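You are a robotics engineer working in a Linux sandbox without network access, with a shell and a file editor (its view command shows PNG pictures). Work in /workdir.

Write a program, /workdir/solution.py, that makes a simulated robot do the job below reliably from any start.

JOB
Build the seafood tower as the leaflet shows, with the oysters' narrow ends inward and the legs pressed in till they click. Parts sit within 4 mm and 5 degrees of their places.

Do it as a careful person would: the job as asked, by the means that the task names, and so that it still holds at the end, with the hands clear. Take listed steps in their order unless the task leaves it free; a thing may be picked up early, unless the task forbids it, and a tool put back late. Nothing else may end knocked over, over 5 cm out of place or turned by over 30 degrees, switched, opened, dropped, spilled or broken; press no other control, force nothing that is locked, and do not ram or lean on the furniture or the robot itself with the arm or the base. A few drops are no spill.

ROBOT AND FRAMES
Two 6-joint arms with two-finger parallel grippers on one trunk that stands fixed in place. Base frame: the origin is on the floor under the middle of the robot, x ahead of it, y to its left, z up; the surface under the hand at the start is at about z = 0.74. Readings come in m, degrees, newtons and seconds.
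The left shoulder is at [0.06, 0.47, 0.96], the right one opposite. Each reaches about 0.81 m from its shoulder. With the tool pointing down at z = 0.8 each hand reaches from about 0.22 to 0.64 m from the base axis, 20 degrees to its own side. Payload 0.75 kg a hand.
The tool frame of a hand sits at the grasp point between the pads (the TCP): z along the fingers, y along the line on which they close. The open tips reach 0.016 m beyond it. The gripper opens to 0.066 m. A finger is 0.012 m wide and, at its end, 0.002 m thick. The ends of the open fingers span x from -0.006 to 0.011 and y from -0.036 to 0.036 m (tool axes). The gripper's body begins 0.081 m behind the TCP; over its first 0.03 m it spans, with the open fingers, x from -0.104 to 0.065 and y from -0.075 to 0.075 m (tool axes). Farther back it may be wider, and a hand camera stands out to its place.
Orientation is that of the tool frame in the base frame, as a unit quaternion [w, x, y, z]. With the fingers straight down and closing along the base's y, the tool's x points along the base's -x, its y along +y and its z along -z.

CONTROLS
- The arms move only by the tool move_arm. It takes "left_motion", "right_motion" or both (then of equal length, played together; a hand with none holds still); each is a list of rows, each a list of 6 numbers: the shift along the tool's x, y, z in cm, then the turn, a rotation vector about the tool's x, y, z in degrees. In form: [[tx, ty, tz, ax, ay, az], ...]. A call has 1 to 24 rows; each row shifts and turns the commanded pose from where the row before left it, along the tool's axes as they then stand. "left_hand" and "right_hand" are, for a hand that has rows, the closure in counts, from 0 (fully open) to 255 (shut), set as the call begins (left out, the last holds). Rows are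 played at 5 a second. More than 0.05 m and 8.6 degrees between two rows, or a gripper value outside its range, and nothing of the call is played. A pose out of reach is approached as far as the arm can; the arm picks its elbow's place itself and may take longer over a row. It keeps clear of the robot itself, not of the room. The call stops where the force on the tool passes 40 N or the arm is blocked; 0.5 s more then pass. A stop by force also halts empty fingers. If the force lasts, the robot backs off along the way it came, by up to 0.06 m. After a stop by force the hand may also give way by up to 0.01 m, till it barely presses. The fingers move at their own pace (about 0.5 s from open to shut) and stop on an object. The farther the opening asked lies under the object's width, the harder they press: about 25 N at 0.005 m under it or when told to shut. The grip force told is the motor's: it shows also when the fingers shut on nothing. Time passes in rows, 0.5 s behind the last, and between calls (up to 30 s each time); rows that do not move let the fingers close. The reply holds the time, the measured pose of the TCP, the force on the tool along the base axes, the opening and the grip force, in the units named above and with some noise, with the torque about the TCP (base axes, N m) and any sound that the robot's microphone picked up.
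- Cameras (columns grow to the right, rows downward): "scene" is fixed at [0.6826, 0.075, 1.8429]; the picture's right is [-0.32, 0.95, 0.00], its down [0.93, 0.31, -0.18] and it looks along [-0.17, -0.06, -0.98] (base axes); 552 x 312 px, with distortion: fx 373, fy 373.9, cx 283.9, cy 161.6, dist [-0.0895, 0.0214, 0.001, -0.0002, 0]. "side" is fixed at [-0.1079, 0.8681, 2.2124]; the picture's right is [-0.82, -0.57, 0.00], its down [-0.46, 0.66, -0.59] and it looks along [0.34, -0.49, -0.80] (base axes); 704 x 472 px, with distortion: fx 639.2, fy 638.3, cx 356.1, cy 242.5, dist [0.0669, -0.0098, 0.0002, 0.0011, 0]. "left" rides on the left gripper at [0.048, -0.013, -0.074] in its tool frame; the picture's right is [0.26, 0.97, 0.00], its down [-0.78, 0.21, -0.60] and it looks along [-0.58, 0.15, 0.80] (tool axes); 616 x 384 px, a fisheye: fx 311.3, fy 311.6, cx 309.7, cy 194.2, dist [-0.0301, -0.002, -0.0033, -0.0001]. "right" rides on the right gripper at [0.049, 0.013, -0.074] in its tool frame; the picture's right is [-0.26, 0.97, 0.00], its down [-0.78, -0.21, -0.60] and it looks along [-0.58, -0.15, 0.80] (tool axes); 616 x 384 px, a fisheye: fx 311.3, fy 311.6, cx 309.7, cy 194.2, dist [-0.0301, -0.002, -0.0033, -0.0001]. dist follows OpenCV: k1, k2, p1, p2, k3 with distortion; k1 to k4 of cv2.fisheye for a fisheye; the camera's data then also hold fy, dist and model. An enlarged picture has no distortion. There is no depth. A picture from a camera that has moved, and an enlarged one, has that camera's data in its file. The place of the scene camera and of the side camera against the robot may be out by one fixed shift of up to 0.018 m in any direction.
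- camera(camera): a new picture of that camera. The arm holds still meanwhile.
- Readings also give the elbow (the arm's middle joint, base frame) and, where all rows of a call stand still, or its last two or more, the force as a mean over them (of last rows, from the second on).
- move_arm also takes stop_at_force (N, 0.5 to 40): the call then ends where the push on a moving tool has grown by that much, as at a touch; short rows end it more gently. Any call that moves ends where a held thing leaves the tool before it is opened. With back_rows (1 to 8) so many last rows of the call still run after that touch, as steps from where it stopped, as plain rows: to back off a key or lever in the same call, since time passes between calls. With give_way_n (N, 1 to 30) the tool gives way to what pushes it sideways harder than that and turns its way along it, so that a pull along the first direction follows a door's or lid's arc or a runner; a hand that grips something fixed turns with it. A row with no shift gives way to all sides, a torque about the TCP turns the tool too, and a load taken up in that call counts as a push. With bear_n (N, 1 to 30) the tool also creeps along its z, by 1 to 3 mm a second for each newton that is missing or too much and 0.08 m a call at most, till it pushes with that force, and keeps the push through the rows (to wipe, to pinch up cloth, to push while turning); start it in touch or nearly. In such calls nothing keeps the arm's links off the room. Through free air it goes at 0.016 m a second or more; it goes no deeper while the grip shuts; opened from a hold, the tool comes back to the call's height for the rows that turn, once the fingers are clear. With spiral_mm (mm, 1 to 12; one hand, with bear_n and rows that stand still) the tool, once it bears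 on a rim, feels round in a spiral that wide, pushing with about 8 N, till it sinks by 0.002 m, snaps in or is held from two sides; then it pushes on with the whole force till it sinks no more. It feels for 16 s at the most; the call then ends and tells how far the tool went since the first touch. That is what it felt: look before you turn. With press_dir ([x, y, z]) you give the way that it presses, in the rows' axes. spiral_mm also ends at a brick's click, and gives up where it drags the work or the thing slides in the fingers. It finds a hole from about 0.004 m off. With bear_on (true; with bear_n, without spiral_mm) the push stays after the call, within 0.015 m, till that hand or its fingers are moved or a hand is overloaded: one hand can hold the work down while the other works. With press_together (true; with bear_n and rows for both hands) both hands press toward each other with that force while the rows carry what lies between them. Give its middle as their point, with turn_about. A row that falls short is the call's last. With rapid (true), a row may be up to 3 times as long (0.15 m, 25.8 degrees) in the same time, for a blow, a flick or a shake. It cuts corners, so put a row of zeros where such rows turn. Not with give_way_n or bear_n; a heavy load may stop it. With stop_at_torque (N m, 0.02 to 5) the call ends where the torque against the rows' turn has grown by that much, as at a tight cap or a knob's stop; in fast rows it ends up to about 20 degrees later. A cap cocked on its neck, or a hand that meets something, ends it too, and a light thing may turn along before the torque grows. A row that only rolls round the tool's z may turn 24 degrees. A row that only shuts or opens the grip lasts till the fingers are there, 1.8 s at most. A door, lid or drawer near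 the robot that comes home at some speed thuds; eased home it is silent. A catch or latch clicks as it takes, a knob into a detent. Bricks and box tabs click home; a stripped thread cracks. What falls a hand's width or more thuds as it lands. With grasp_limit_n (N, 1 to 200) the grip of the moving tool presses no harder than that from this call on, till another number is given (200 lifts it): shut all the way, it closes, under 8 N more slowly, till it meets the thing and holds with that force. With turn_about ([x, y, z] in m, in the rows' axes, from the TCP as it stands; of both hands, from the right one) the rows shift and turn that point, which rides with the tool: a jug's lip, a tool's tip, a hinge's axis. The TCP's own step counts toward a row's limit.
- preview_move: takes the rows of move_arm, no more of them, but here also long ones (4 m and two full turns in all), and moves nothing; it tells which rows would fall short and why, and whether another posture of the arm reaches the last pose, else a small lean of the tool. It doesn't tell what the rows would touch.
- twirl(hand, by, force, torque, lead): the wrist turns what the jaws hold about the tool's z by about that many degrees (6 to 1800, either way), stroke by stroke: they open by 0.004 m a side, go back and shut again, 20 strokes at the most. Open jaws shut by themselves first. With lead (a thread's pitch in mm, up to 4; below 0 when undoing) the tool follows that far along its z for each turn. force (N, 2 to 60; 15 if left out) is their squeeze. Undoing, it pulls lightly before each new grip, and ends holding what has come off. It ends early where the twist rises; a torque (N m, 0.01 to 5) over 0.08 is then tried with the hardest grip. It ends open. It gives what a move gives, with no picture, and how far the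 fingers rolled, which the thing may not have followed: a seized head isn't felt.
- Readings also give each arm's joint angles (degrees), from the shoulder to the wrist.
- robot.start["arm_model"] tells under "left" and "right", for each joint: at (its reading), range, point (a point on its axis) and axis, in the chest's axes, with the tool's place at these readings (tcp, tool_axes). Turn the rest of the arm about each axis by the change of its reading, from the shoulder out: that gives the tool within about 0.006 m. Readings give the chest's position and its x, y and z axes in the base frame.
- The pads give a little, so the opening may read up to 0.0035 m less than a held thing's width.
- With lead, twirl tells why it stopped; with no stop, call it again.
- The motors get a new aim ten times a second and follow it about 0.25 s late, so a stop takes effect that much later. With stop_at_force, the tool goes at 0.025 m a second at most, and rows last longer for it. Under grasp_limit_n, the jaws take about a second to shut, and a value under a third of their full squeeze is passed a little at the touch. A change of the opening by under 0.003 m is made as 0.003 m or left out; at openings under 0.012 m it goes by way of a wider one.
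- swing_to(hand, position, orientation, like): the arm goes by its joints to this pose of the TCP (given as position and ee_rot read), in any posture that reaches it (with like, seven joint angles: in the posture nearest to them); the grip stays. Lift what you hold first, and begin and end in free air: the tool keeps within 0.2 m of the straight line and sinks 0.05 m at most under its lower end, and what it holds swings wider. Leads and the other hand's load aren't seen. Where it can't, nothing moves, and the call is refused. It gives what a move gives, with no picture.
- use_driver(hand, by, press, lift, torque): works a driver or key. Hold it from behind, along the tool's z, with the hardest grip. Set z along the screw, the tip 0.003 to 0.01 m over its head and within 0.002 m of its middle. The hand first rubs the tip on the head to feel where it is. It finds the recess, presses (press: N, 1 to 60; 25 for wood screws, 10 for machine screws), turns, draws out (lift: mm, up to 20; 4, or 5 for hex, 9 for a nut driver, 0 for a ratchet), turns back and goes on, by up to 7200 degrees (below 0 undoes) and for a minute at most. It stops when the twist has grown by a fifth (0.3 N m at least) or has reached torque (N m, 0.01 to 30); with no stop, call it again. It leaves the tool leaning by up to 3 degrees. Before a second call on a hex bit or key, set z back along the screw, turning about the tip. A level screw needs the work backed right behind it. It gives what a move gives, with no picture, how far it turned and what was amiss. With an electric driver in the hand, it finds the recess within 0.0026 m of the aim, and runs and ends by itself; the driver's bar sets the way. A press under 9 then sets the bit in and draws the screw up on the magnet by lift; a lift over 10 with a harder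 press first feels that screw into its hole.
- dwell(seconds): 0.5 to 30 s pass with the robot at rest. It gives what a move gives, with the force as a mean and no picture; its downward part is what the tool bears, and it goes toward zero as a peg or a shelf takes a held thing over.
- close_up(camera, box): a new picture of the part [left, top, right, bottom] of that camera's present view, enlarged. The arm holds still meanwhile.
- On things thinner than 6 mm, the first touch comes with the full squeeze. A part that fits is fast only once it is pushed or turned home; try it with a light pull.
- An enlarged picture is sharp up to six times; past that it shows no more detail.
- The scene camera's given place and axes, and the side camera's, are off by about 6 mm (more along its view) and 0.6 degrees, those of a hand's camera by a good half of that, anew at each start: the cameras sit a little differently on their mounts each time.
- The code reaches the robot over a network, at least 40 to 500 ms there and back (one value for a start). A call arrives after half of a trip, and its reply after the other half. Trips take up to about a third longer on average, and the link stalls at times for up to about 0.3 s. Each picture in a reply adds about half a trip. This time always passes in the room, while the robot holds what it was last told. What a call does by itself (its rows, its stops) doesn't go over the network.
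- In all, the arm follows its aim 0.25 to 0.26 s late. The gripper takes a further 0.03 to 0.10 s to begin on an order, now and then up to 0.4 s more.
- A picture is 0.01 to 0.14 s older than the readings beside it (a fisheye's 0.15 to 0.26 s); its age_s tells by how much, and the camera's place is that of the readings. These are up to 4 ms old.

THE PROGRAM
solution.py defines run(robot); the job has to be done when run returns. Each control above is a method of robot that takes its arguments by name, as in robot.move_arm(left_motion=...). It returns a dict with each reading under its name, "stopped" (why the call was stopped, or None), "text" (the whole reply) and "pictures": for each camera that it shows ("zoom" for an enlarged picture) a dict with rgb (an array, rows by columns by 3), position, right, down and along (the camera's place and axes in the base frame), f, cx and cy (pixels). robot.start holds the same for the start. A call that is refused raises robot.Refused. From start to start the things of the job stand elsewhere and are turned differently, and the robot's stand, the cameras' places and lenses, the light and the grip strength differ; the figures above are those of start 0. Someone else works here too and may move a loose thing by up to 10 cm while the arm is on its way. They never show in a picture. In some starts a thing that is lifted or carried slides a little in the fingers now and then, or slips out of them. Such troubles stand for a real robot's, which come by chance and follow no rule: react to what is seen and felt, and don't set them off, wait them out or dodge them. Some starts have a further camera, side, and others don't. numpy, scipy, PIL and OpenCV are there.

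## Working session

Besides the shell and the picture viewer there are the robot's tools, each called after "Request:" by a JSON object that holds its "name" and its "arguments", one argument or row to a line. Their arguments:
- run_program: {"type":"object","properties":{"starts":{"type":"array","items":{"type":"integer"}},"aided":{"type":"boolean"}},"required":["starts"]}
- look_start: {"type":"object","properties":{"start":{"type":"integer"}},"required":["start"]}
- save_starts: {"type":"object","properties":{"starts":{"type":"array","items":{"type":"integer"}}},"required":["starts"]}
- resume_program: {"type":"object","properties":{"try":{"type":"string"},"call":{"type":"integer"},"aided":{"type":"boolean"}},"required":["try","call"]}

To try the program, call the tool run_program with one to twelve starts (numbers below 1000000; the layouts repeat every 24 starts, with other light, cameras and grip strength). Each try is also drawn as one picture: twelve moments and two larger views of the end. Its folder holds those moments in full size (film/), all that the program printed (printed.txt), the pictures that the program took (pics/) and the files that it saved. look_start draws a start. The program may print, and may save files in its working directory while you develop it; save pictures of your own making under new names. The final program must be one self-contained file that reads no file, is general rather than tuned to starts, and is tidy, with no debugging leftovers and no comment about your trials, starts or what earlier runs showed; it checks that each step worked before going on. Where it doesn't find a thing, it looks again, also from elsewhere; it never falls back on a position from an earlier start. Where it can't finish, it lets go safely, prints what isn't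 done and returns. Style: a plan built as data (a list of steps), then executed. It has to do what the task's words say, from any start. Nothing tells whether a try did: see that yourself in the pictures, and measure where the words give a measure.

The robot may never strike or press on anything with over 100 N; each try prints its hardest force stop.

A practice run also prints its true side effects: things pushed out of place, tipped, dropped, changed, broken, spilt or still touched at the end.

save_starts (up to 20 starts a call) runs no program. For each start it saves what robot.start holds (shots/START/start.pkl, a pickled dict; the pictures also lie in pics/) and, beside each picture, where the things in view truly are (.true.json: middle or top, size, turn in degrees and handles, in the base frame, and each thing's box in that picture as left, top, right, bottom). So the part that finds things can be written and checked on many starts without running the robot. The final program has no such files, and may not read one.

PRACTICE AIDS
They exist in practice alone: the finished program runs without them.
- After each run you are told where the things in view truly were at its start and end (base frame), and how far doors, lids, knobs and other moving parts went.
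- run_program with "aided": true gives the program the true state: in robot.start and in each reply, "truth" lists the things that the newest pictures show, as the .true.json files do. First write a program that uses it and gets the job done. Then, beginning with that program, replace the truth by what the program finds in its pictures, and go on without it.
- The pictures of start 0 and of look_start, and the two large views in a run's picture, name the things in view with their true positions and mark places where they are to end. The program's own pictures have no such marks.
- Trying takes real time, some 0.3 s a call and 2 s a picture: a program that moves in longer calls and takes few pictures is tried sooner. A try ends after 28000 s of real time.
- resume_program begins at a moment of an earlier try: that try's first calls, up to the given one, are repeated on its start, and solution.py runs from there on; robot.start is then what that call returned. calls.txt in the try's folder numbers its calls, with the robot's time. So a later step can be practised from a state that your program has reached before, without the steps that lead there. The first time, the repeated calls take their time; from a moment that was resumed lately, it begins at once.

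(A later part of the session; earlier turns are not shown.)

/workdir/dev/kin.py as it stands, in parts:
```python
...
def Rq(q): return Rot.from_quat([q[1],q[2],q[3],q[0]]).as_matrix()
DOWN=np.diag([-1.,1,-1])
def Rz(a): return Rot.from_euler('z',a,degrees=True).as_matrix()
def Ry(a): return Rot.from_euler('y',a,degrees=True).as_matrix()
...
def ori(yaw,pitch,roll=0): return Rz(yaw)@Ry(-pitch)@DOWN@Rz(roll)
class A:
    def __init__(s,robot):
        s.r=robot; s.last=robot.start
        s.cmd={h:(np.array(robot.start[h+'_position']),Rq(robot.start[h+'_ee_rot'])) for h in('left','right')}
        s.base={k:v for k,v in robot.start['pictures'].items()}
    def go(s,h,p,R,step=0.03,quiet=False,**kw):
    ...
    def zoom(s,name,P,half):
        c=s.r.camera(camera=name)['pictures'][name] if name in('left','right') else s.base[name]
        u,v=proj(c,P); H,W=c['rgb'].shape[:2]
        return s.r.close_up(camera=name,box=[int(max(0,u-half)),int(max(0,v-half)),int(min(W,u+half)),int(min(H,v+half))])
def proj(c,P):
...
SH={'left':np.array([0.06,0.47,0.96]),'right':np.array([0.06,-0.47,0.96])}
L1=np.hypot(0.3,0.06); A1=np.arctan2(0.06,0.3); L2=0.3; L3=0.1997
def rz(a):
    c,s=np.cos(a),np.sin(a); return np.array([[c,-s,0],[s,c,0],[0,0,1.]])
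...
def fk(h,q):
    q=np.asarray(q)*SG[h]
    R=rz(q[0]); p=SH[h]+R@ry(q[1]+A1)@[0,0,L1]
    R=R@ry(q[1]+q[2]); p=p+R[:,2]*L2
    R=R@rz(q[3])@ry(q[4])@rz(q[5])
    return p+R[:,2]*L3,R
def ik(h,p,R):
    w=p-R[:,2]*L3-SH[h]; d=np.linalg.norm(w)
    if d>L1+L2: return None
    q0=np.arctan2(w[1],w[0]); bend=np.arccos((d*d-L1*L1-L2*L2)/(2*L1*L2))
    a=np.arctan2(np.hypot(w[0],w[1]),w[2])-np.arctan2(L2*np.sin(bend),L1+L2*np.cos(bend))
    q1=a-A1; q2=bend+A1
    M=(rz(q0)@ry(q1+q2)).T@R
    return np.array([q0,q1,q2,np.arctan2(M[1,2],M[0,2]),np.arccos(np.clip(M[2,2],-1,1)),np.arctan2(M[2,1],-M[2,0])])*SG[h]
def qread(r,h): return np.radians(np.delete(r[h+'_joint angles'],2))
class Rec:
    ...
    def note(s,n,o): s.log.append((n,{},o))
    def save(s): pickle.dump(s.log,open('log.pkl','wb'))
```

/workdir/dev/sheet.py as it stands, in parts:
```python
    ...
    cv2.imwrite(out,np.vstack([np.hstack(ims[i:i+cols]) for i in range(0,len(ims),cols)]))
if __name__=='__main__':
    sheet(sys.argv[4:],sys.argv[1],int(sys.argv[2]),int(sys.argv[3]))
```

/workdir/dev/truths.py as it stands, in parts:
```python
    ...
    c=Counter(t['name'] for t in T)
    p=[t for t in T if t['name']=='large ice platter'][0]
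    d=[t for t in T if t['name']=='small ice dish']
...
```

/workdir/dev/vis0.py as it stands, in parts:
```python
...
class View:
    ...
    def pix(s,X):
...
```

View /workdir/viz/a.png

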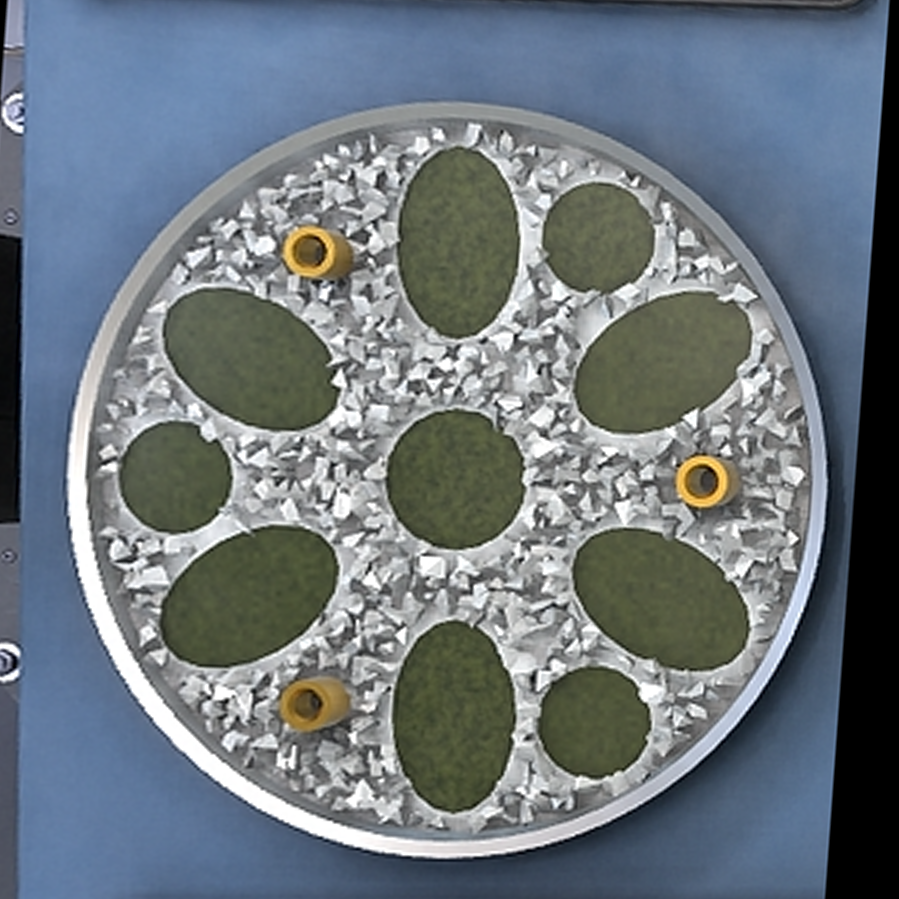

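```bash
cd /workdir; cat > dev/pnp0.py <<'E'
import sys; sys.path.insert(0,'/workdir/dev')
from vis0 import *
from kin import *
def ell(cx,cy,a,b,ang,z,n):
    t=np.arange(n)*2*np.pi/n; R=rz(ang)
    P=np.stack([a*np.cos(t),b*np.sin(t),0*t],1)@R.T+[cx,cy,z]
    N=np.stack([b*np.cos(t),a*np.sin(t),0*t],1)@R.T
    return P,N/np.linalg.norm(N,axis=1,keepdims=True)
G0=dict(oa=.03825,ob=.0244,lr=.112,la=.0223,ca=.0278,rr=.15,rz=.010)
def platter(g=G0):
    parts=[ell(0,0,g['ca'],g['ca'],0,0,36)]
    for k in range(6):
        a=np.radians(30+60*k); parts.append(ell(.095*np.cos(a),.095*np.sin(a),g['oa'],g['ob'],a,0,44))
    for k in range(3):
        a=np.radians(60+120*k); parts.append(ell(g['lr']*np.cos(a),g['lr']*np.sin(a),g['la'],g['la'],a,0,30))
    parts.append(ell(0,0,g['rr'],g['rr'],0,g['rz'],150))
    P=np.vstack([p for p,n in parts]); N=np.vstack([n for p,n in parts]); K=np.zeros(len(P),int); K[-150:]=1
    return P,N,K
def edges(v,img,X,Nc,K,L):
    uv=v.pix(X); tan=v.pix(X+1e-4*Nc[1])-uv; n=np.stack([tan[:,1],-tan[:,0]],1); n/=np.linalg.norm(n,axis=1,keepdims=True)
    n*=np.sign(((v.pix(X+1e-4*Nc[0])-uv)*n).sum(1))[:,None]
    s=np.arange(-L-3,L+3.1,.5); S=(uv[:,None]+n[:,None]*s[None,:,None]).astype(np.float32)
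    pr=cv2.remap(img,S[...,0],S[...,1],cv2.INTER_LINEAR,borderValue=0)
    R,G,B=pr[...,0],pr[...,1],pr[...,2]
    f=np.where(K[:,None]==0,B/200,2*(B-R)/(B+R+20))
    g=f[:,2:]-f[:,:-2]; g=g[:,5:-5]; ss=s[6:-6]
    ins=pr[:,:-12]; out=pr[:,12:]
    green=(ins[...,1]-ins[...,2])/(ins[...,1]+ins[...,2]+20); blue=(out[...,2]-out[...,0])/(out[...,2]+out[...,0]+20)
    ok=np.where(K[:,None]==0,(green>.04)&(ins[...,1]>ins[...,0])&(out[...,2]>1.25*ins[...,2]),(blue>.08)&(ins.sum(-1)>200))
    sc=g*ok*np.exp(-.5*(ss/(L*.8))**2)
    j=np.clip(sc.argmax(1),1,len(ss)-2); i=np.arange(len(j))
    a,b,c=g[i,j-1],g[i,j],g[i,j+1]; d=ss[j]+.5*np.clip((a-c)/(2*(a-2*b+c)-1e-9),-1,1)
    good=(sc[i,j]>.03)&(S.min((1,2))>0)&(S[...,0].max(1)<img.shape[1]-1)&(S[...,1].max(1)<img.shape[0]-1)
    return uv+n*d[:,None],n,good
def fit(v,Rc,tc,model,Ls=(25,16,10,6,4,3,3)):
    P,N,K=model; T=np.cross([0,0,1.],N); img=cv2.GaussianBlur(v.rgb.astype(np.float32),(0,0),.7)
    for L in Ls:
        X=P@Rc.T+tc; q,n,good=edges(v,img,X,(N@Rc.T,T@Rc.T),K,L)
        for it in range(4):
            X=(P@Rc.T+tc)[good]; u=v.pix(X); r=((q[good]-u)*n[good]).sum(1)
            Jx=np.stack([((v.pix(X+1e-5*e)-u)*n[good]).sum(1)/1e-5 for e in np.eye(3)],1)
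            J=np.hstack([Jx,np.cross(X,Jx)]); w=1/(1+(r/(L/6))**2)**2
            d=np.linalg.solve(J.T@(J*w[:,None])+np.diag([1e4]*3+[1e2]*3),J.T@(w*r))
            dR=Rot.from_rotvec(d[3:]).as_matrix(); Rc=dR@Rc; tc=dR@tc+d[:3]
    return Rc,tc,(q,n,good,r,w)
if __name__=='__main__':
  out={}
  for s in (4,8,9):
    L=pickle.load(open(f'/workdir/runs/006_start{s}/log.pkl','rb'))
    t=[t for t in L[0][2]['truth'] if t['name']=='large ice platter'][0]
    Rw=rz(np.radians(t['yaw']+90)); tw=np.array([*t['centre'][:2],0.762]); rows=[]
    for i,(n,k,o) in enumerate(L):
        if n=='camera':
            h=k['camera']; v=View(o['pictures'][h]); best=None
            for dv in [(0,0,0),(3,0,0),(-3,0,0),(0,3,0),(0,-3,0)]:
                dR=Rot.from_rotvec(np.radians(dv)).as_matrix()
                res=fit(v,dR@v.R.T@Rw,dR@v.R.T@(tw-v.p),platter())
                if best is None or res[2][4].sum()>best[2][4].sum(): best=res
            Rc,tc,e=best
            Rt=Rw@Rc.T; pt=tw-Rt@tc
            rd=L[i-1][2]; Rtool=Rq(rd[h+'_ee_rot']); ptool=np.array(rd[h+'_position'])
            E=Rt@v.R.T; ptrue=pt+E@(ptool-v.p)
            rows.append(dict(h=h,q=qread(rd,h),p=ptool,R=Rtool,pc=v.p,Rcam=v.R,pt=pt,Rt=Rt,n=e[4].sum(),cmd=L[i-2][2],Rc=Rc,tc=tc,e=e,view={k:x for k,x in v.c.items() if k!='rgb'},force=rd[h+'_force'],mom=rd[h+'_moment'],arrive=L[i-3][2][h+'_position']))
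            if len(rows)%3==0: print(s,h,np.round(np.degrees(rows[-1]['q'])),'n',int(e[4].sum()),'rms %.2f'%np.sqrt((e[3]**2*e[4]).sum()/e[4].sum()),'dp',np.round((ptrue-ptool)*1000,1),'dR',np.round(np.degrees(Rot.from_matrix(E).as_rotvec()),1))
    out[s]=rows
  pickle.dump(out,open('/workdir/dev/cal0.pkl','wb'))
E
time python3 dev/pnp0.py
```

```text
4 right [ 56.  16. 108.  -2.  53.  31.] n 201 rms 0.23 dp [-0.2 -4.2 -1.7] dR [0.7 1.3 0.5]
4 right [ 54.  50.  42.  -3.  81. 121.] n 243 rms 0.24 dp [-3.6 -0.1 -2.1] dR [1.2 1.9 1.7]
4 right [58. 29. 80. -3. 63. 20.] n 223 rms 0.25 dp [ 0.5 -4.9 -2.1] dR [0.7 1.1 1. ]
4 right [ 59.  32.  67.  -2.  79. 104.] n 262 rms 0.23 dp [-4.9 -0.7 -2.2] dR [1.  1.9 1.4]
4 right [58. 22. 93. -1. 57. 14.] n 238 rms 0.23 dp [ 1.3 -4.1 -1.8] dR [0.7 1.1 0.8]
4 right [55. 26. 85. -2. 67. 21.] n 228 rms 0.23 dp [ 0.3 -4.3 -1.6] dR [0.9 1.5 1. ]
4 right [ 57.  11. 115.  -2.  48.  34.] n 193 rms 0.24 dp [ 0.4 -3.6 -1.8] dR [0.5 1.1 0.4]
4 right [62. 26. 86. -8. 53. 94.] n 248 rms 0.23 dp [-2.3 -2.6 -3. ] dR [0.3 1.6 0.8]
4 left [ 69.  40.  66. -10.  59.  23.] n 249 rms 0.23 dp [2.8 0.2 3.8] dR [ 0.2 -1.   1. ]
4 left [ 54.  24.  93.   2.  55. -63.] n 255 rms 0.21 dp [ 3.6 -3.   3.9] dR [ 0.1 -0.5  0.7]
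4 left [62. 45. 52. -0. 84. 33.] n 272 rms 0.22 dp [2.7 0.6 3.6] dR [ 0.9 -1.   1.1]
4 left [ 45.  38.  55.  -4.  79. -33.] n 257 rms 0.21 dp [ 3.6 -0.7  4.1] dR [ 0.3 -0.8  1. ]
4 left [56. 46. 54. -7. 69.  4.] n 235 rms 0.21 dp [2.7 0.1 4.4] dR [ 0.3 -0.9  1. ]
4 left [ 63.  20. 100. -35.  44. -16.] n 281 rms 0.21 dp [ 2.6 -3.1  5.5] dR [-0.6 -0.9  0.5]
4 left [51. 29. 95. -5. 39.  1.] n 219 rms 0.21 dp [ 2.2 -0.3  4.3] dR [ 0.3 -0.6  0.7]
4 left [60. 47. 47. -2. 85. 42.] n 263 rms 0.21 dp [1.8 0.7 4. ] dR [ 1.  -1.   1.1]
4 left [55. 38. 75. -6. 62. 21.] n 225 rms 0.22 dp [2.3 0.2 4.5] dR [ 0.7 -0.9  0.9]
8 right [ 61.  13. 113.  -3.  51.  38.] n 196 rms 0.26 dp [ 0.  -9.   3.4] dR [ 0.1  3.  -1.9]
8 right [ 58.  44.  54.  -4.  76. 125.] n 261 rms 0.22 dp [-2.9 -5.6  3.3] dR [ 0.7  3.8 -0.4]
8 right [63. 26. 86. -4. 60. 25.] n 219 rms 0.26 dp [  1.2 -10.7   3.1] dR [ 0.4  3.2 -1.2]
8 right [ 63.  28.  74.  -2.  76. 108.] n 241 rms 0.24 dp [-3.6 -7.7  3.4] dR [ 0.7  3.6 -0.6]
8 right [63. 19. 98. -1. 55. 20.] n 216 rms 0.26 dp [  1.6 -10.2   3. ] dR [ 0.4  3.  -1.5]
8 right [60. 22. 92. -2. 65. 25.] n 224 rms 0.25 dp [  0.3 -10.2   3.2] dR [ 0.7  3.3 -1.2]
8 right [ 63.   8. 119.  -2.  47.  41.] n 203 rms 0.25 dp [ 0.4 -8.8  2.6] dR [ 0.   2.9 -2. ]
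8 right [ 67.  23.  91.  -9.  52. 100.] n 249 rms 0.23 dp [-1.4 -9.1  1.8] dR [-0.2  3.3 -1.6]
8 left [ 72.  37.  72. -11.  58.  28.] n 251 rms 0.23 dp [1.2 0.3 7.9] dR [-1.1  1.   3.9]
8 left [ 59.  20. 100.   2.  52. -58.] n 248 rms 0.21 dp [ 1.2 -3.5  7.9] dR [-0.4  1.   4. ]
8 left [65. 39. 62. -0. 80. 36.] n 270 rms 0.22 dp [1.6 0.  7.9] dR [-0.3  0.4  4. ]
8 left [ 49.  30.  68.  -4.  74. -29.] n 246 rms 0.22 dp [ 1.  -1.1  7.7] dR [-1.   0.7  3.9]
8 left [ 46.  36.  59.   2.  76. -43.] n 250 rms 0.22 dp [ 1.2 -0.9  7.7] dR [-0.8  1.1  3.8]
8 left [71. 37. 71. -0. 73. 10.] n 220 rms 0.23 dp [ 2.4 -1.4  8. ] dR [-0.3  0.4  4. ]
8 left [68. 53. 41. -0. 86. 18.] n 233 rms 0.24 dp [ 1.7 -0.1  7.9] dR [-0.3  0.4  3.9]
8 left [63. 40. 60. -1. 79. 46.] n 250 rms 0.22 dp [1.1 0.6 8. ] dR [-0.3  0.4  4. ]
8 left [ 71.  39.  70. -11.  59.  29.] n 236 rms 0.22 dp [1.  0.3 8.1] dR [-1.2  0.9  3.9]
9 right [ 61.  14. 111.  -3.  52.  37.] n 211 rms 0.25 dp [-4.6  2.   5.5] dR [ 2.4  0.5 -5.1]
9 right [ 57.  45.  51.  -4.  77. 125.] n 265 rms 0.22 dp [-4.6  5.6  5.7] dR [ 2.2  1.2 -4.3]
9 right [62. 27. 85. -3. 61. 24.] n 229 rms 0.25 dp [-4.5  0.3  5.2] dR [ 2.9  0.7 -4.7]
9 right [ 63.  29.  72.  -2.  77. 108.] n 258 rms 0.24 dp [-6.7  4.2  4.9] dR [ 2.2  0.8 -4.4]
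9 right [63. 20. 97. -2. 56. 19.] n 217 rms 0.26 dp [-3.9  0.7  5.5] dR [ 2.8  0.8 -4.8]
9 right [60. 23. 90. -2. 66. 26.] n 228 rms 0.26 dp [-4.3  1.4  5. ] dR [ 2.6  0.4 -4.7]
9 right [ 62.   9. 118.  -3.  47.  40.] n 212 rms 0.25 dp [-4.4  2.3  5.4] dR [ 2.3  0.6 -5.2]
9 right [ 66.  23.  90.  -9.  53. 100.] n 251 rms 0.24 dp [-6.8  3.1  5.1] dR [ 2.6  1.5 -4.6]
9 left [ 72.  37.  72. -10.  57.  27.] n 252 rms 0.24 dp [8.6 7.7 1.8] dR [1.7 1.8 5. ]
9 left [ 58.  20. 100.   2.  52. -59.] n 240 rms 0.21 dp [6.5 2.4 3.4] dR [1.8 1.8 4.7]
9 left [65. 39. 62.  0. 80. 36.] n 284 rms 0.21 dp [6.4 7.6 4.3] dR [2.5 1.7 4.7]
9 left [ 48.  30.  67.  -4.  74. -30.] n 266 rms 0.20 dp [5.7 4.3 3.7] dR [1.4 1.9 4.8]
9 left [ 45.  36.  58.   3.  76. -44.] n 269 rms 0.21 dp [5.2 4.  2.9] dR [1.4 2.4 4.5]
9 left [70. 36. 71.  0. 73.  9.] n 258 rms 0.21 dp [8.5 6.4 3.9] dR [2.6 1.2 4.7]
9 left [67. 52. 42.  0. 85. 18.] n 253 rms 0.23 dp [7.3 7.4 3.5] dR [2.5 1.4 4.6]
9 left [63. 40. 60. -1. 79. 46.] n 256 rms 0.21 dp [5.7 8.  4.2] dR [2.2 1.9 4.7]
9 left [ 70.  38.  71. -10.  59.  28.] n 231 rms 0.24 dp [8.1 7.9 2.2] dR [1.7 1.7 5.1]
real	0m25.112s
user	0m23.720s
sys	0m1.066s
```

```bash
cd /workdir; cat > dev/calfit.py <<'E'
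import sys; sys.path.insert(0,'/workdir/dev')
from kin import *
from scipy.optimize import least_squares
D=pickle.load(open('/workdir/dev/cal0.pkl','rb'))
def ex(v): return Rot.from_rotvec(v).as_matrix()
def pred(r,x):
    h=r['h']; q=ik(h,r['p'],r['R']); 
    if q is None: q=r['q']
    p0,R0=fk(h,q)
    w=p0-R0[:,2]*L3-SH[h]; el=L1*np.sin(q[1]+A1); rw=np.hypot(*w[:2])
    dq=x['jo']+np.array([0,x['g'][0]*(rw+el*.7),x['g'][1]*(rw-el),0,x['g'][2]*np.sin(q[1]+q[2]+q[4]),0])
    p1,R1=fk(h,q+dq)
    p=r['p']+p1-p0+x['tw']+(p0-p0.mean()*0-np.array([.4,0,.9]))*x['sc']; R=ex(x['rw'])@R1@R0.T@r['R']@ex(x['rt'])
    pc=p+R@(r['R'].T@(r['pc']-r['p'])+x['tt']); Rc=R@r['R'].T@r['Rcam']
    return pc,Rc
SZ=dict(jo=6,g=3,tw=3,rw=3,rt=3,tt=3,sc=1)
def unpack(v,keys):
    x={k:np.zeros(n) for k,n in SZ.items()}; i=0
    for k in keys: x[k]=v[i:i+SZ[k]]; i+=SZ[k]
    return x
def res(v,keys,rows):
    x=unpack(v,keys); o=[]
    for r in rows:
        pc,Rc=pred(r,x); 
        X=r['Rcam'].T@(r['p']-r['pc'])*1.5
        o.append(np.r_[((r['pt']+r['Rt']@X)-(pc+Rc@X))*1000,np.degrees(Rot.from_matrix(r['Rt']@Rc.T).as_rotvec())*3])
    return np.r_[np.ravel(o),v*10]
if __name__=='__main__':
 for s in D:
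  for h in SH:
    rows=[r for r in D[s] if r['h']==h]
    for keys in (['tw','rw'],['tw','rw','tt','rt'],['tw','jo','tt','rt'],['tw','rw','tt','rt','jo'],['tw','rw','tt','rt','jo','g','sc']):
        n=sum(SZ[k] for k in keys); f=least_squares(res,np.zeros(n),args=(keys,rows)); e=f.fun[:-n].reshape(-1,6)
        x=unpack(f.x,keys)
        print(s,h,'rms mm',np.round(e[:,:3].std(0),2),'deg',np.round(e[:,3:].std(0)/3,2),' '.join(f"{k}{np.round(x[k]*(1000 if k in('tw','tt','sc') else 57.3),1)}" for k in keys))
E
python3 dev/calfit.py
```

```text
4 left rms mm [1.6  1.58 0.86] deg [0.34 0.42 0.21] tw[ 2.4 -0.7  3.9] rw[ 0.4 -0.7  1. ]
4 left rms mm [0.48 0.38 0.29] deg [0.08 0.12 0.13] tw[ 0.9 -2.   3. ] rw[ 0.7 -0.6 -0.7] tt[ 0.1  2.8 -0.7] rt[-0.4 -0.4 -1.7]
4 left rms mm [0.17 0.18 0.22] deg [0.05 0.05 0.03] tw[ 0.4 -3.5  2.7] jo[ 0.1  0.1  0.  -0.8  0.2  0.6] tt[ 0.2  2.8 -1.7] rt[-0.5 -0.4 -0.6]
4 left rms mm [0.17 0.18 0.22] deg [0.05 0.05 0.03] tw[ 0.3 -3.6  2.7] rw[ 0.  -0.  -0.1] tt[ 0.2  2.8 -1.7] rt[-0.5 -0.4 -0.6] jo[ 0.1  0.1  0.  -0.7  0.2  0.6]
4 left rms mm [0.16 0.15 0.19] deg [0.04 0.05 0.03] tw[ 0.3 -3.7  2.8] rw[-0. -0. -0.] tt[ 0.3  2.8 -1.9] rt[-0.5 -0.4 -0.6] jo[ 0.1  0.2 -0.2 -0.8  0.2  0.6] g[-0.1  0.8 -0. ] sc[-1.6]
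4 right rms mm [2.85 1.56 1.04] deg [0.44 0.52 0.48] tw[ 0.6 -3.1 -1.9] rw[0.9 1.2 0.9]
4 right rms mm [0.98 0.96 0.88] deg [0.22 0.18 0.43] tw[ 0.5 -0.7 -0.3] rw[ 1.7  1.6 -2.5] tt[ 2.  -3.1  1.3] rt[ 0.7  0.2 -3.6]
4 right rms mm [0.36 0.48 0.32] deg [0.1  0.11 0.07] tw[ 2.  -4.   0.2] jo[-0.4  0.2 -0.4  2.2 -0.  -1.1] tt[ 2.3 -3.   2.1] rt[ 0.4  0.1 -1.1]
4 right rms mm [0.34 0.43 0.33] deg [0.1  0.1  0.08] tw[ 2.5 -4.1  0.4] rw[ 0.  -0.2 -0.2] tt[ 2.3 -3.   1.9] rt[ 0.4  0.2 -1.2] jo[-0.4  0.2 -0.4  2.4  0.1 -1.2]
4 right rms mm [0.25 0.31 0.23] deg [0.1  0.09 0.06] tw[ 2.1 -4.7  1.4] rw[-0.  -0.1 -0.2] tt[ 2.6 -3.   2.1] rt[ 0.4  0.1 -1.2] jo[-0.4  0.3 -0.1  2.3 -0.2 -1.2] g[-0.1 -0.6 -0.2] sc[-7.2]
8 left rms mm [1.15 1.3  0.39] deg [0.47 0.46 0.16] tw[ 1.2 -0.9  7.9] rw[-0.7  0.8  3.9]
8 left rms mm [0.28 0.5  0.29] deg [0.08 0.04 0.08] tw[-0.5 -1.2  4.6] rw[-0.2  0.5  0.5] tt[-1.2  2.1 -3.2] rt[ 0.  -0.2 -3.5]
8 left rms mm [0.2  0.17 0.22] deg [0.05 0.05 0.03] tw[-0.6 -1.1 -0.2] jo[-0.2 -0.1 -0.5  0.4  0.7  1.9] tt[-1.2  2.  -4.6] rt[ 0.1 -0.1 -1.9]
8 left rms mm [0.16 0.16 0.2 ] deg [0.05 0.04 0.03] tw[-0.6 -1.3  0.4] rw[-0.3  0.2  0.2] tt[-1.1  2.  -4.7] rt[ 0.1 -0.1 -1.8] jo[-0.1 -0.  -0.5  0.2  0.7  1.8]
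8 left rms mm [0.15 0.15 0.17] deg [0.05 0.04 0.03] tw[-0.8 -1.3  0.6] rw[-0.2  0.2  0.2] tt[-1.1  2.  -4.7] rt[ 0.1 -0.1 -1.8] jo[-0.1  0.1 -0.5  0.2  0.6  1.8] g[-0.1  0.1 -0.1] sc[-2.]
8 right rms mm [2.5  2.07 1.46] deg [0.62 0.34 0.54] tw[ 0.9 -8.8  2.8] rw[ 0.7  3.1 -1.3]
8 right rms mm [1.02 1.69 1.34] deg [0.46 0.21 0.5 ] tw[ 0.7 -6.7  4.7] rw[ 1.3  3.6 -4.1] tt[ 1.4 -2.9  1.8] rt[ 0.6  0.  -2.9]
8 right rms mm [0.41 0.48 0.67] deg [0.16 0.13 0.07] tw[ 5.5 -5.3  0.4] jo[-0.9 -0.1 -0.4  3.5  1.6 -0.5] tt[ 2.2 -3.  -0.1] rt[ 0.2  0.  -0.5]
8 right rms mm [0.32 0.51 0.63] deg [0.16 0.12 0.06] tw[ 5.1 -5.   0.6] rw[ 0.2  0.4 -0.2] tt[ 2.1 -3.  -0.1] rt[ 0.2 -0.  -0.5] jo[-0.8 -0.2 -0.3  3.2  1.5 -0.5]
8 right rms mm [0.24 0.41 0.58] deg [0.17 0.11 0.05] tw[ 4.3 -6.   3.4] rw[ 0.1  0.5 -0.2] tt[ 2.4 -3.   1.2] rt[ 0.2 -0.  -0.5] jo[-0.8  0.2 -0.3  3.1  1.2 -0.5] g[-0.3  0.2  0.3] sc[-5.8]
9 left rms mm [1.51 2.55 1.07] deg [0.78 0.53 0.33] tw[6.5 5.7 3.5] rw[1.8 1.8 4.8]
9 left rms mm [1.03 1.03 1.16] deg [0.29 0.28 0.29] tw[3.4 5.9 6.5] rw[1.9 1.8 0.5] tt[-1.9  3.   3.3] rt[-0.5  0.1 -4.3]
9 left rms mm [0.2  0.17 0.27] deg [0.05 0.04 0.04] tw[ 6.9 -1.1  2.1] jo[-0.2  0.3 -0.5  0.5  2.5  2.2] tt[-0.9  3.1 -2.1] rt[-0.3  0.5 -2.2]
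9 left rms mm [0.2  0.17 0.26] deg [0.05 0.04 0.04] tw[ 6.7 -1.2  2.1] rw[ 0.  -0.1 -0.2] tt[-0.9  3.2 -2.1] rt[-0.3  0.5 -2.2] jo[-0.3  0.3 -0.5  0.6  2.5  2.2]
9 left rms mm [0.14 0.17 0.27] deg [0.05 0.04 0.03] tw[ 6.6 -1.3  1.6] rw[ 0.1 -0.  -0.2] tt[-0.8  3.1 -2.2] rt[-0.3  0.5 -2.2] jo[-0.3  0.2 -0.4  0.6  2.5  2.2] g[ 0.1 -0.2 -0.1] sc[-1.8]
9 right rms mm [2.23 1.67 0.77] deg [0.5  0.53 0.44] tw[-3.6  1.3  5.2] rw[ 2.8  0.7 -4.7]
9 right rms mm [1.25 0.7  0.96] deg [0.17 0.32 0.42] tw[-1.6  3.5 -0.7] rw[ 2.7  0.8 -2.1] tt[ 2.7 -1.  -6.4] rt[ 0.5 -0.4  2.5]
9 right rms mm [0.39 0.39 0.4 ] deg [0.13 0.08 0.07] tw[-4.  -2.6 -0.3] jo[-0.6 -0.  -0.4  2.1 -1.3  1.7] tt[ 2.8 -1.1 -3.3] rt[ 0.2 -0.5  1.7]
9 right rms mm [0.34 0.4  0.4 ] deg [0.13 0.08 0.06] tw[-4.2 -2.2 -0.1] rw[ 0.2  0.1 -0.1] tt[ 2.8 -1.2 -3.4] rt[ 0.3 -0.6  1.7] jo[-0.5 -0.  -0.3  1.9 -1.2  1.7]
9 right rms mm [0.24 0.36 0.27] deg [0.13 0.07 0.04] tw[-4.8 -3.   2.1] rw[ 0.1  0.2 -0.1] tt[ 3.1 -1.2 -2.6] rt[ 0.3 -0.6  1.7] jo[-0.5  0.3 -0.3  1.8 -1.6  1.7] g[-0.3  0.4  0.1] sc[-6.1]
```

```bash
cd /workdir; cat > dev/sag.py <<'E'
import sys; sys.path.insert(0,'/workdir/dev')
from kin import *
D=pickle.load(open('/workdir/dev/cal0.pkl','rb'))
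for s in (4,9):
  for h in SH:
    rows=[r for r in D[s] if r['h']==h]; prev=None; X=[];Y=[]
    for r in rows:
        _,p,R=r['cmd']; qc=ik(h,p,R); qr=ik(h,r['p'],r['R'])
        if prev is not None:
            p0,R0=prev; Rb=R@Rot.from_rotvec(Rot.from_matrix(R.T@R0).as_rotvec()*.15).as_matrix(); qb=ik(h,p+(p0-p)*.15,Rb)
            if qb is not None:
                X.append(np.degrees(qc-qb)); Y.append(np.degrees(qr-qc))
                if s==4 and h=='right' and len(X)<14: print(np.round(np.degrees(qc)),np.round(X[-1],1),np.round(Y[-1],2),np.round((r['p']-p)*1000,1),np.round((r['p']-r['arrive'])*1000,1),r['force'])
        prev=p,R
    X=np.array(X);Y=np.array(Y)
    for j in range(6):
        A_=np.stack([np.tanh(X[:,j]/.3),np.ones(len(X))],1); c=np.linalg.lstsq(A_,Y[:,j],rcond=None)[0]
        print(s,h,j,'lag %.2f bias %.2f resid %.2f'%(c[0],c[1],(Y[:,j]-A_@c).std()),end=' | ')
    print()
E
python3 dev/sag.py
```

```text
4 left 0 lag -0.09 bias 0.00 resid 0.15 | 4 left 1 lag -0.69 bias 0.60 resid 0.30 | 4 left 2 lag -0.28 bias -0.28 resid 0.43 | 4 left 3 lag -0.06 bias 0.00 resid 0.34 | 4 left 4 lag -0.08 bias 0.32 resid 0.30 | 4 left 5 lag -0.28 bias -0.19 resid 0.29 | 
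[65. 50. 37. -0. 94. 63.] [  1.    9.1 -16.7   1.    9.2   0.4] [-0.16 -0.19  0.54 -0.53 -0.24 -0.45] [ 2.7 -2.2 -0.9] [0.3 1.  0.3] [-4.1, -8.1, -1.6]
[ 55.  15. 109.  -2.  52.  31.] [-2.  -3.4  7.2 -0.1 -4.6 -5.4] [ 0.11  0.82 -0.53  0.01  0.17  0.21] [ 0.2  1.6 -3.4] [-0.5 -0.7 -0.2] [1.8, 4.3, -2.0]
[ 48.  50.  53.   0.  78. -77.] [ -0.6   6.9 -12.2  -0.4   6.  -15.4] [ 0.28 -0.05 -0.03 -0.14  0.11  0.37] [-1.7  1.4  0.7] [0.7 0.3 0.3] [-5.1, -5.5, -0.4]
[56. 23. 97.  3. 52. 10.] [ 1.8 -3.4  5.1 -0.7 -3.1 14.3] [-0.27  1.05 -0.81 -0.2   0.29  0.14] [ 3.4  0.3 -4.5] [-0.2 -0.5  0.3] [2.4, 2.9, -1.2]
[ 54.  50.  42.  -3.  81. 121.] [ -0.3   6.9 -14.1  -0.5   7.9  16.1] [ 0.32 -0.09  0.15 -0.2   0.38 -0.18] [-3.1  0.2  0. ] [0.3 0.2 0.3] [-4.4, -6.6, -1.3]
[ 47.  57.  36.  -5.  95. -42.] [ -0.   -1.    3.3  -3.1  -1.5 -23.5] [ 0.32  1.48 -0.86  0.04  0.24  0.25] [ -2.6   2.  -10.2] [ 0.  -0.9 -1.2] [6.3, 6.5, 0.5]
[48. 38. 80. 15. 38. 60.] [  1.9  -2.1   5.8  -1.8 -10.   18.5] [-0.25  1.31 -0.77 -0.12  0.37  0.01] [ 2.1 -1.4 -9.1] [0.2 0.  0. ] [4.7, 3.7, -1.5]
[58. 28. 81. -2. 62. 19.] [ 2.  -1.4  0.2 -2.8  3.  -6. ] [-0.09  1.28 -0.7  -0.33  0.08  0.79] [ 2.6  0.7 -7.6] [ 0.  -0.4  0. ] [3.5, 4.9, -0.8]
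[ 38.  24.  93.  17.  49. -34.] [-3.2  0.4  0.5  3.6 -0.3 -8.7] [ 0.14  0.51 -0.57 -0.15  0.54  0.5 ] [-0.3  1.3 -1.7] [-0.5  0.4  0.1] [2.3, 1.9, -1.4]
[42. 18. 94.  4. 73.  7.] [ 0.3 -0.5 -0.  -0.7  3.8  4.9] [-0.11  0.67 -0.37 -0.07  0.02  0.05] [ 1.7  0.2 -3.1] [-0.5 -0.5  0.1] [2.7, 2.2, -1.2]
[ 59.  32.  67.  -1.  78. 104.] [ 2.4  3.4 -6.4 -1.6  2.7 14.5] [ 0.07 -0.27  0.37 -0.32  0.21  0.04] [-0.7 -2.1  0.5] [0.5 0.5 0.2] [-2.6, -5.8, -1.3]
[ 38.  31.  70.  -1.  81. -26.] [ -2.9   0.5  -0.9  -0.7   0.8 -19.1] [0.46 0.2  0.1  0.1  0.23 0.99] [-3.7  2.6 -2.2] [0.1 0.1 0.3] [-2.9, -2.3, -1.4]
[ 54.  12. 108.  -2.  48.  17.] [ 3.1 -1.8  4.3 -1.4 -4.4  7.9] [-0.06  0.62 -0.54 -0.12  0.41  0.1 ] [ 1.3  0.5 -2. ] [ 0.3 -0.3  0. ] [1.7, 1.7, -1.1]
4 right 0 lag -0.24 bias 0.12 resid 0.13 | 4 right 1 lag -0.53 bias 0.43 resid 0.25 | 4 right 2 lag -0.40 bias -0.22 resid 0.21 | 4 right 3 lag -0.08 bias -0.27 resid 0.19 | 4 right 4 lag -0.03 bias 0.23 resid 0.20 | 4 right 5 lag -0.36 bias 0.34 resid 0.27 | 
9 left 0 lag -0.14 bias -0.00 resid 0.12 | 9 left 1 lag -0.70 bias 0.47 resid 0.28 | 9 left 2 lag -0.30 bias -0.22 resid 0.32 | 9 left 3 lag -0.13 bias 0.16 resid 0.19 | 9 left 4 lag -0.02 bias 0.21 resid 0.24 | 9 left 5 lag -0.38 bias -0.06 resid 0.20 | 
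9 right 0 lag -0.16 bias 0.12 resid 0.12 | 9 right 1 lag -0.46 bias 0.32 resid 0.30 | 9 right 2 lag -0.38 bias -0.24 resid 0.31 | 9 right 3 lag -0.03 bias -0.17 resid 0.31 | 9 right 4 lag -0.11 bias 0.27 resid 0.29 | 9 right 5 lag -0.37 bias 0.31 resid 0.33 | 
```

```bash
cd /workdir; cat dev/kin.py > solution.py; cat >> solution.py <<'E'
def run(robot):
    robot=Rec(robot); a=A(robot)
    for h,p,R in (('right',[0.42,-0.12,0.85],ori(40,10)),('left',[0.38,0.25,0.85],ori(0,0))):
        a.go(h,p,R,quiet=True); q0=ik(h,np.array(p),R); q=q0.copy()
        for d in [0]+[.2]*10+[0,0]+[-.2]*14+[0]+[1.5,0,-1.5,0,1.5,-.1,-.1,.3,.1,.1]:
            q=q+np.radians(d)*np.array([.5,1,1,1,1,1])
            r=a.go(h,*fk(h,q),quiet=True); robot.note('q',(h,q.copy(),d))
        a.go(h,np.array(p)+[0,0,.1],R,quiet=True)
        for c in (0,40,80,120,160,200,230,255):
            r=robot.move_arm(**{h+'_motion':[[0]*6],h+'_hand':c}); robot.dwell(seconds=.5); robot.camera(camera=h)
        robot.move_arm(**{h+'_motion':[[0]*6],h+'_hand':0})
        a.go(h,[0.25,.45 if h=='left' else -.45,1.05],ori(0,0),quiet=True)
    robot.save()
E
```

```text
(no output)
```

Request:
{"name": "run_program", "arguments": {
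  "starts": [9]
}}

```text
start 9: the program ran to its end; ended at 125 s after 132 calls; force stops 0; side effects: none; picture: runs/007_start9/film.png
truly, at the start (base frame, m): large ice platter middle [0.398, -0.05, 0.76], turned -90.0 degrees; oyster middle [0.276, 0.323, 0.755], turned 17.0 degrees; oyster middle [0.293, 0.242, 0.755], turned 5.0 degrees; oyster middle [0.311, 0.16, 0.755], turned 15.0 degrees; oyster middle [0.366, 0.342, 0.755], turned 8.0 degrees; oyster middle [0.383, 0.261, 0.755], turned 20.0 degrees; oyster middle [0.401, 0.18, 0.755], turned 9.0 degrees; lemon half middle [0.295, -0.274, 0.755], turned -94.0 degrees; lemon half middle [0.291, -0.34, 0.755], turned -94.0 degrees; lemon half middle [0.287, -0.405, 0.755], turned -94.0 degrees; sauce pot middle [0.282, -0.471, 0.761], turned -94.0 degrees; small ice dish middle [0.46, -0.353, 0.777], turned -94.0 degrees; prawn middle [0.443, 0.361, 0.753], turned 18.0 degrees; mussel middle [0.509, 0.372, 0.753], turned 6.0 degrees; prawn middle [0.461, 0.279, 0.753], turned 7.0 degrees; mussel middle [0.614, 0.318, 0.749], turned -23.0 degrees
truly, at the end (base frame, m): large ice platter middle [0.398, -0.05, 0.76], turned -90.0 degrees; oyster middle [0.276, 0.323, 0.755], turned 17.0 degrees; oyster middle [0.293, 0.242, 0.755], turned 5.0 degrees; oyster middle [0.311, 0.16, 0.755], turned 15.0 degrees; oyster middle [0.366, 0.342, 0.755], turned 8.0 degrees; oyster middle [0.383, 0.261, 0.755], turned 20.0 degrees; oyster middle [0.401, 0.18, 0.755], turned 9.0 degrees; lemon half middle [0.295, -0.274, 0.755], turned -94.0 degrees; lemon half middle [0.291, -0.34, 0.755], turned -94.0 degrees; lemon half middle [0.287, -0.405, 0.755], turned -94.0 degrees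; sauce pot middle [0.282, -0.471, 0.761], turned -94.0 degrees; small ice dish middle [0.46, -0.353, 0.777], turned -94.0 degrees; prawn middle [0.443, 0.361, 0.753], turned 18.0 degrees; mussel middle [0.509, 0.372, 0.754], turned 6.0 degrees; prawn middle [0.461, 0.279, 0.753], turned 7.0 degrees; mussel middle [0.614, 0.318, 0.749], turned -23.0 degrees
```

```bash
cd /workdir; cat > dev/t1.py <<'E'
import sys; sys.path.insert(0,'/workdir/dev')
from kin import *
L=pickle.load(open('/workdir/runs/007_start9/log.pkl','rb'))
for i,(n,k,o) in enumerate(L):
    if n=='q' and o[0]=='right':
        h,q,d=o; r=L[i-1][2]; qr=ik(h,np.array(r[h+'_position']),Rq(r[h+'_ee_rot']))
        print('%5.1f %5.1f'%(r['t'],d),np.round(np.degrees(qr-q),2),np.round((r[h+'_position']-fk(h,q)[0])*1000,1),r[h+'_force'],r[h+'_moment'])
    if n=='dwell': print([v for kk,v in L[i-1][1].items() if 'hand' in kk],L[i-1][2]['t']-L[i-2][2].get('t',0) if isinstance(L[i-2][2],dict) else '',o['left_finger_gap'],o['right_finger_gap'],o['left_grip_force'],o['right_grip_force'])
E
python3 dev/t1.py
```

```text
  2.9   0.0 [ 0.14 -0.74 -0.03  0.06  0.08  0.29] [-0.1  1.9  6.6] [0.8, 2.0, 1.2] [-0.05, 0.05, -0.02]
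  3.8   0.2 [-0.02 -0.7  -0.15  0.05  0.14 -0.04] [1.3 1.2 6.8] [0.7, 0.3, 1.2] [0.01, -0.05, -0.02]
  4.7   0.2 [-0.06 -0.46 -0.34  0.22  0.21 -0.02] [1.5 1.6 5.6] [-1.2, -0.8, 0.8] [0.03, -0.01, -0.01]
  5.6   0.2 [-0.17 -0.41 -0.37  0.06  0.22 -0.21] [2.6 0.7 5.4] [0.9, -0.3, 2.1] [0.04, 0.01, 0.05]
  6.5   0.2 [-0.25 -0.5  -0.44  0.14  0.03 -0.18] [3.8 1.2 6.5] [1.2, -0.8, 1.9] [0.0, -0.03, 0.02]
  7.4   0.2 [-0.16 -0.47 -0.41  0.01  0.11 -0.18] [3.1 1.3 6.1] [0.2, -0.9, 1.1] [0.05, -0.01, 0.06]
  8.3   0.2 [-0.24 -0.48 -0.41  0.22 -0.02 -0.39] [3.6 1.5 6.2] [0.0, 0.2, 1.4] [-0.02, 0.01, -0.01]
  9.2   0.2 [-0.24 -0.47 -0.42  0.11 -0.16 -0.39] [4.2 1.7 6.1] [1.0, 0.1, 1.7] [0.03, -0.02, 0.06]
 10.2   0.2 [-0.17 -0.28 -0.55  0.15  0.22 -0.04] [3.1 1.6 5. ] [1.0, 0.6, 1.3] [-0.05, 0.04, 0.02]
 11.1   0.2 [-0.21 -0.44 -0.39  0.19  0.02 -0.2 ] [3.2 1.6 5.6] [1.8, 0.2, 1.2] [-0.01, 0.02, -0.02]
 12.0   0.2 [-0.11 -0.42 -0.38  0.02  0.01 -0.19] [3.  1.8 5.4] [0.5, 0.2, 1.1] [-0.05, 0.04, 0.04]
 12.9   0.0 [-0.09 -0.43 -0.33  0.02 -0.04 -0.17] [2.8 1.8 5.2] [-0.3, 1.0, 1.1] [-0.03, 0.03, 0.05]
 13.8   0.0 [-0.11 -0.37 -0.39  0.09  0.07 -0.23] [2.7 1.7 5. ] [0.9, 0.9, 2.1] [-0.02, 0.05, 0.03]
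 14.7  -0.2 [-0.01 -0.18 -0.16  0.16  0.3  -0.06] [-0.1  0.6  2.2] [-1.2, -1.7, 1.1] [0.04, 0.03, 0.04]
 15.5  -0.2 [0.14 0.04 0.01 0.24 0.3  0.25] [-2.1  0.4 -0.5] [-1.3, -1.7, 0.6] [0.01, 0.04, -0.03]
 16.4  -0.2 [0.19 0.25 0.18 0.2  0.37 0.28] [-3.6 -0.6 -3.1] [-3.0, -1.6, -1.2] [0.04, 0.0, -0.06]
 17.3  -0.2 [0.25 0.47 0.3  0.42 0.37 0.29] [-5.3 -0.7 -5.5] [-1.3, -0.8, -0.9] [-0.04, 0.02, -0.03]
 18.2  -0.2 [ 0.13  0.63  0.35  0.62  0.15 -0.1 ] [-4.9 -0.9 -7.1] [-3.0, -1.5, -1.7] [0.08, 0.01, -0.05]
 19.1  -0.2 [0.14 0.85 0.15 0.64 0.42 0.12] [-5.1 -0.9 -8.2] [-1.0, -1.5, -1.5] [0.03, -0.02, -0.05]
 20.0  -0.2 [0.28 1.02 0.38 0.1  0.14 0.37] [ -5.4  -1.6 -10.7] [-0.6, -0.1, -1.1] [-0.03, 0.07, -0.07]
 21.0  -0.2 [ 0.37  1.22  0.12 -0.05  0.45  0.39] [ -5.6  -1.2 -11.3] [-0.2, -0.4, -3.3] [-0.05, 0.03, 0.0]
 21.8  -0.2 [0.38 1.03 0.24 0.25 0.18 0.56] [ -5.8  -0.1 -10.3] [1.5, 1.1, -2.5] [-0.04, 0.03, -0.02]
 22.7  -0.2 [0.38 1.04 0.34 0.11 0.31 0.58] [ -6.2  -1.1 -11. ] [0.4, 1.4, -1.8] [-0.02, 0.03, 0.01]
 23.6  -0.2 [0.29 0.99 0.44 0.29 0.13 0.09] [ -5.9  -1.2 -11. ] [0.6, 0.8, -1.6] [0.01, 0.0, 0.0]
 24.5  -0.2 [ 0.38  1.15  0.25 -0.03  0.34  0.21] [ -5.7  -1.1 -11.6] [0.0, 1.0, -3.1] [0.07, -0.03, -0.01]
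 25.4  -0.2 [0.27 1.1  0.15 0.3  0.41 0.2 ] [ -5.3  -0.7 -10.8] [-0.2, 1.3, -2.8] [-0.04, 0.07, -0.05]
 26.3  -0.2 [0.24 1.26 0.17 0.11 0.6  0.22] [ -5.5  -2.  -12.5] [-0.3, -0.4, -1.2] [-0.04, 0.07, 0.0]
 27.2   0.0 [ 0.23  1.21  0.16  0.39  0.57 -0.05] [ -5.8  -1.3 -12. ] [-0.3, -0.4, -1.9] [-0.06, 0.06, -0.01]
 28.1   1.5 [-0.23 -0.38 -0.4   0.14 -0.29 -0.2 ] [4.1 1.8 5.5] [0.3, 0.8, 0.8] [0.01, -0.06, 0.04]
 29.0   0.0 [-0.21 -0.26 -0.56  0.31  0.07 -0.12] [3.3 1.9 5.1] [0.2, 1.2, 1.4] [0.01, -0.09, 0.0]
 29.9  -1.5 [0.05 1.15 0.33 0.4  0.46 0.02] [ -5.1  -2.8 -12.3] [0.1, 0.0, -1.0] [-0.03, 0.05, -0.05]
 30.8   0.0 [0.02 1.09 0.24 0.29 0.4  0.05] [ -4.1  -2.6 -11.3] [-0.4, 0.0, -2.7] [0.02, 0.06, -0.06]
 31.7   1.5 [-0.38 -0.4  -0.21  0.16 -0.2  -0.32] [ 4.  -0.1  4.6] [0.3, 0.3, 0.4] [0.04, -0.04, 0.04]
 32.6  -0.1 [-0.32 -0.31 -0.02  0.36  0.28 -0.16] [ 1.1 -1.4  2.7] [-0.1, -1.5, -0.1] [0.06, -0.03, 0.03]
 33.7  -0.1 [-0.27 -0.26  0.21  0.34 -0.16  0.  ] [ 0.8 -1.1  1.2] [-1.0, -0.4, 0.6] [0.05, -0.02, -0.03]
 34.6   0.3 [-0.26 -0.44 -0.15  0.25  0.15 -0.25] [ 2.  -0.2  4.5] [-1.7, -1.1, 1.1] [0.01, -0.04, 0.04]
 35.5   0.1 [-0.24 -0.48 -0.2   0.2   0.05 -0.27] [2.5 0.3 5.1] [0.8, 0.4, 1.7] [-0.06, 0.04, 0.02]
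 36.3   0.1 [-0.23 -0.52 -0.34  0.09 -0.07 -0.3 ] [3.6 1.2 6.2] [1.7, -0.2, 1.2] [-0.02, 0.0, 0.04]
[0] 0.9000000000000057 0.0659 0.0659 0.0 0.1
[40] 41.2 0.0659 0.0562 0.0 0.0
[80] 43.6 0.0659 0.0449 0.0 0.1
[120] 46.1 0.0659 0.0351 0.0 0.1
[160] 48.7 0.0659 0.025 0.2 0.2
[200] 51.2 0.0659 0.014 0.0 0.0
[230] 53.7 0.0659 0.0059 0.1 0.0
[255] 56.3 0.0659 0.0 0.0 25.7
[0] 0.8999999999999915 0.0659 0.0655 0.1 0.1
[40] 104.4 0.0562 0.0655 0.1 0.2
[80] 106.9 0.0449 0.0655 0.0 0.2
[120] 109.5 0.0351 0.0655 0.1 0.0
[160] 111.8 0.025 0.0655 0.0 0.2
[200] 114.4 0.014 0.0655 0.1 0.1
[230] 117.1 0.0059 0.0655 0.1 0.1
[255] 119.7 0.0 0.0655 26.0 0.0
```

```bash
cd /workdir; cat dev/kin.py > solution.py; cat >> solution.py <<'E'
def views(a,robot,h,name,P,half,dist,n=7,zmin=0.80):
    sg=1 if h=='right' else -1; P=np.array(P); base=np.degrees(np.arctan2(*(P-SH[h])[1::-1])); k=0
    for yaw,pitch in [(0,-30),(-140,-5),(-95,0),(-45,10),(0,25),(45,10),(95,0),(140,-5)]:
        R=Rz(base+yaw)@Ry(-pitch)@DOWN
        al=R@np.array([-0.50,-0.15*sg,0.85]); cam=P-al*dist; p=cam-R@[0.048,0.013*sg,-0.074]
        q=ik(h,p,R)
        if p[2]<zmin or q is None or q[2]<np.radians(25) or abs(q[5])>2.95: continue
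        a.go(h,p,R,quiet=True); robot.dwell(seconds=.5)
        c=robot.camera(camera=h)['pictures'][h]; u,v=proj(c,P)
        robot.close_up(camera=h,box=[int(max(0,u-half)),int(max(0,v-half)),int(u+half),int(min(384,v+half))]); robot.note('obj',(name,h,P))
    p,R=a.cmd[h]; a.go(h,[p[0],p[1],1.0],ori(base,0),quiet=True)
def run(robot):
    robot=Rec(robot); a=A(robot)
    a.go('right',[0.25,-0.4,1.05],ori(0,0),quiet=True)
    views(a,robot,'left','oyster',[0.366,0.342,0.757],95,0.18)
    views(a,robot,'left','prawn',[0.443,0.361,0.753],80,0.17)
    views(a,robot,'left','mussel',[0.509,0.372,0.755],80,0.17)
    a.go('left',[0.25,0.4,1.05],ori(0,0),quiet=True)
    views(a,robot,'right','lemon',[0.295,-0.274,0.76],80,0.18)
    views(a,robot,'right','dish',[0.46,-0.353,0.77],150,0.27,zmin=0.9)
    views(a,robot,'right','pot',[0.282,-0.471,0.765],60,0.27,zmin=0.9)
    views(a,robot,'right','leg',[0.44,-0.49,0.83],130,0.25,zmin=0.92)
    a.go('right',[0.3,-0.25,1.05],ori(0,0),quiet=True)
    for R in (ori(90,90,90),ori(90,90,0),ori(90,90,180)):
        a.go('right',[0.3,0.0,1.05],R,quiet=True); a.zoom('scene',[0.3,-0.07,1.05],60); robot.note('grip',0)
    robot.save()
E
```

```text
(no output)
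```

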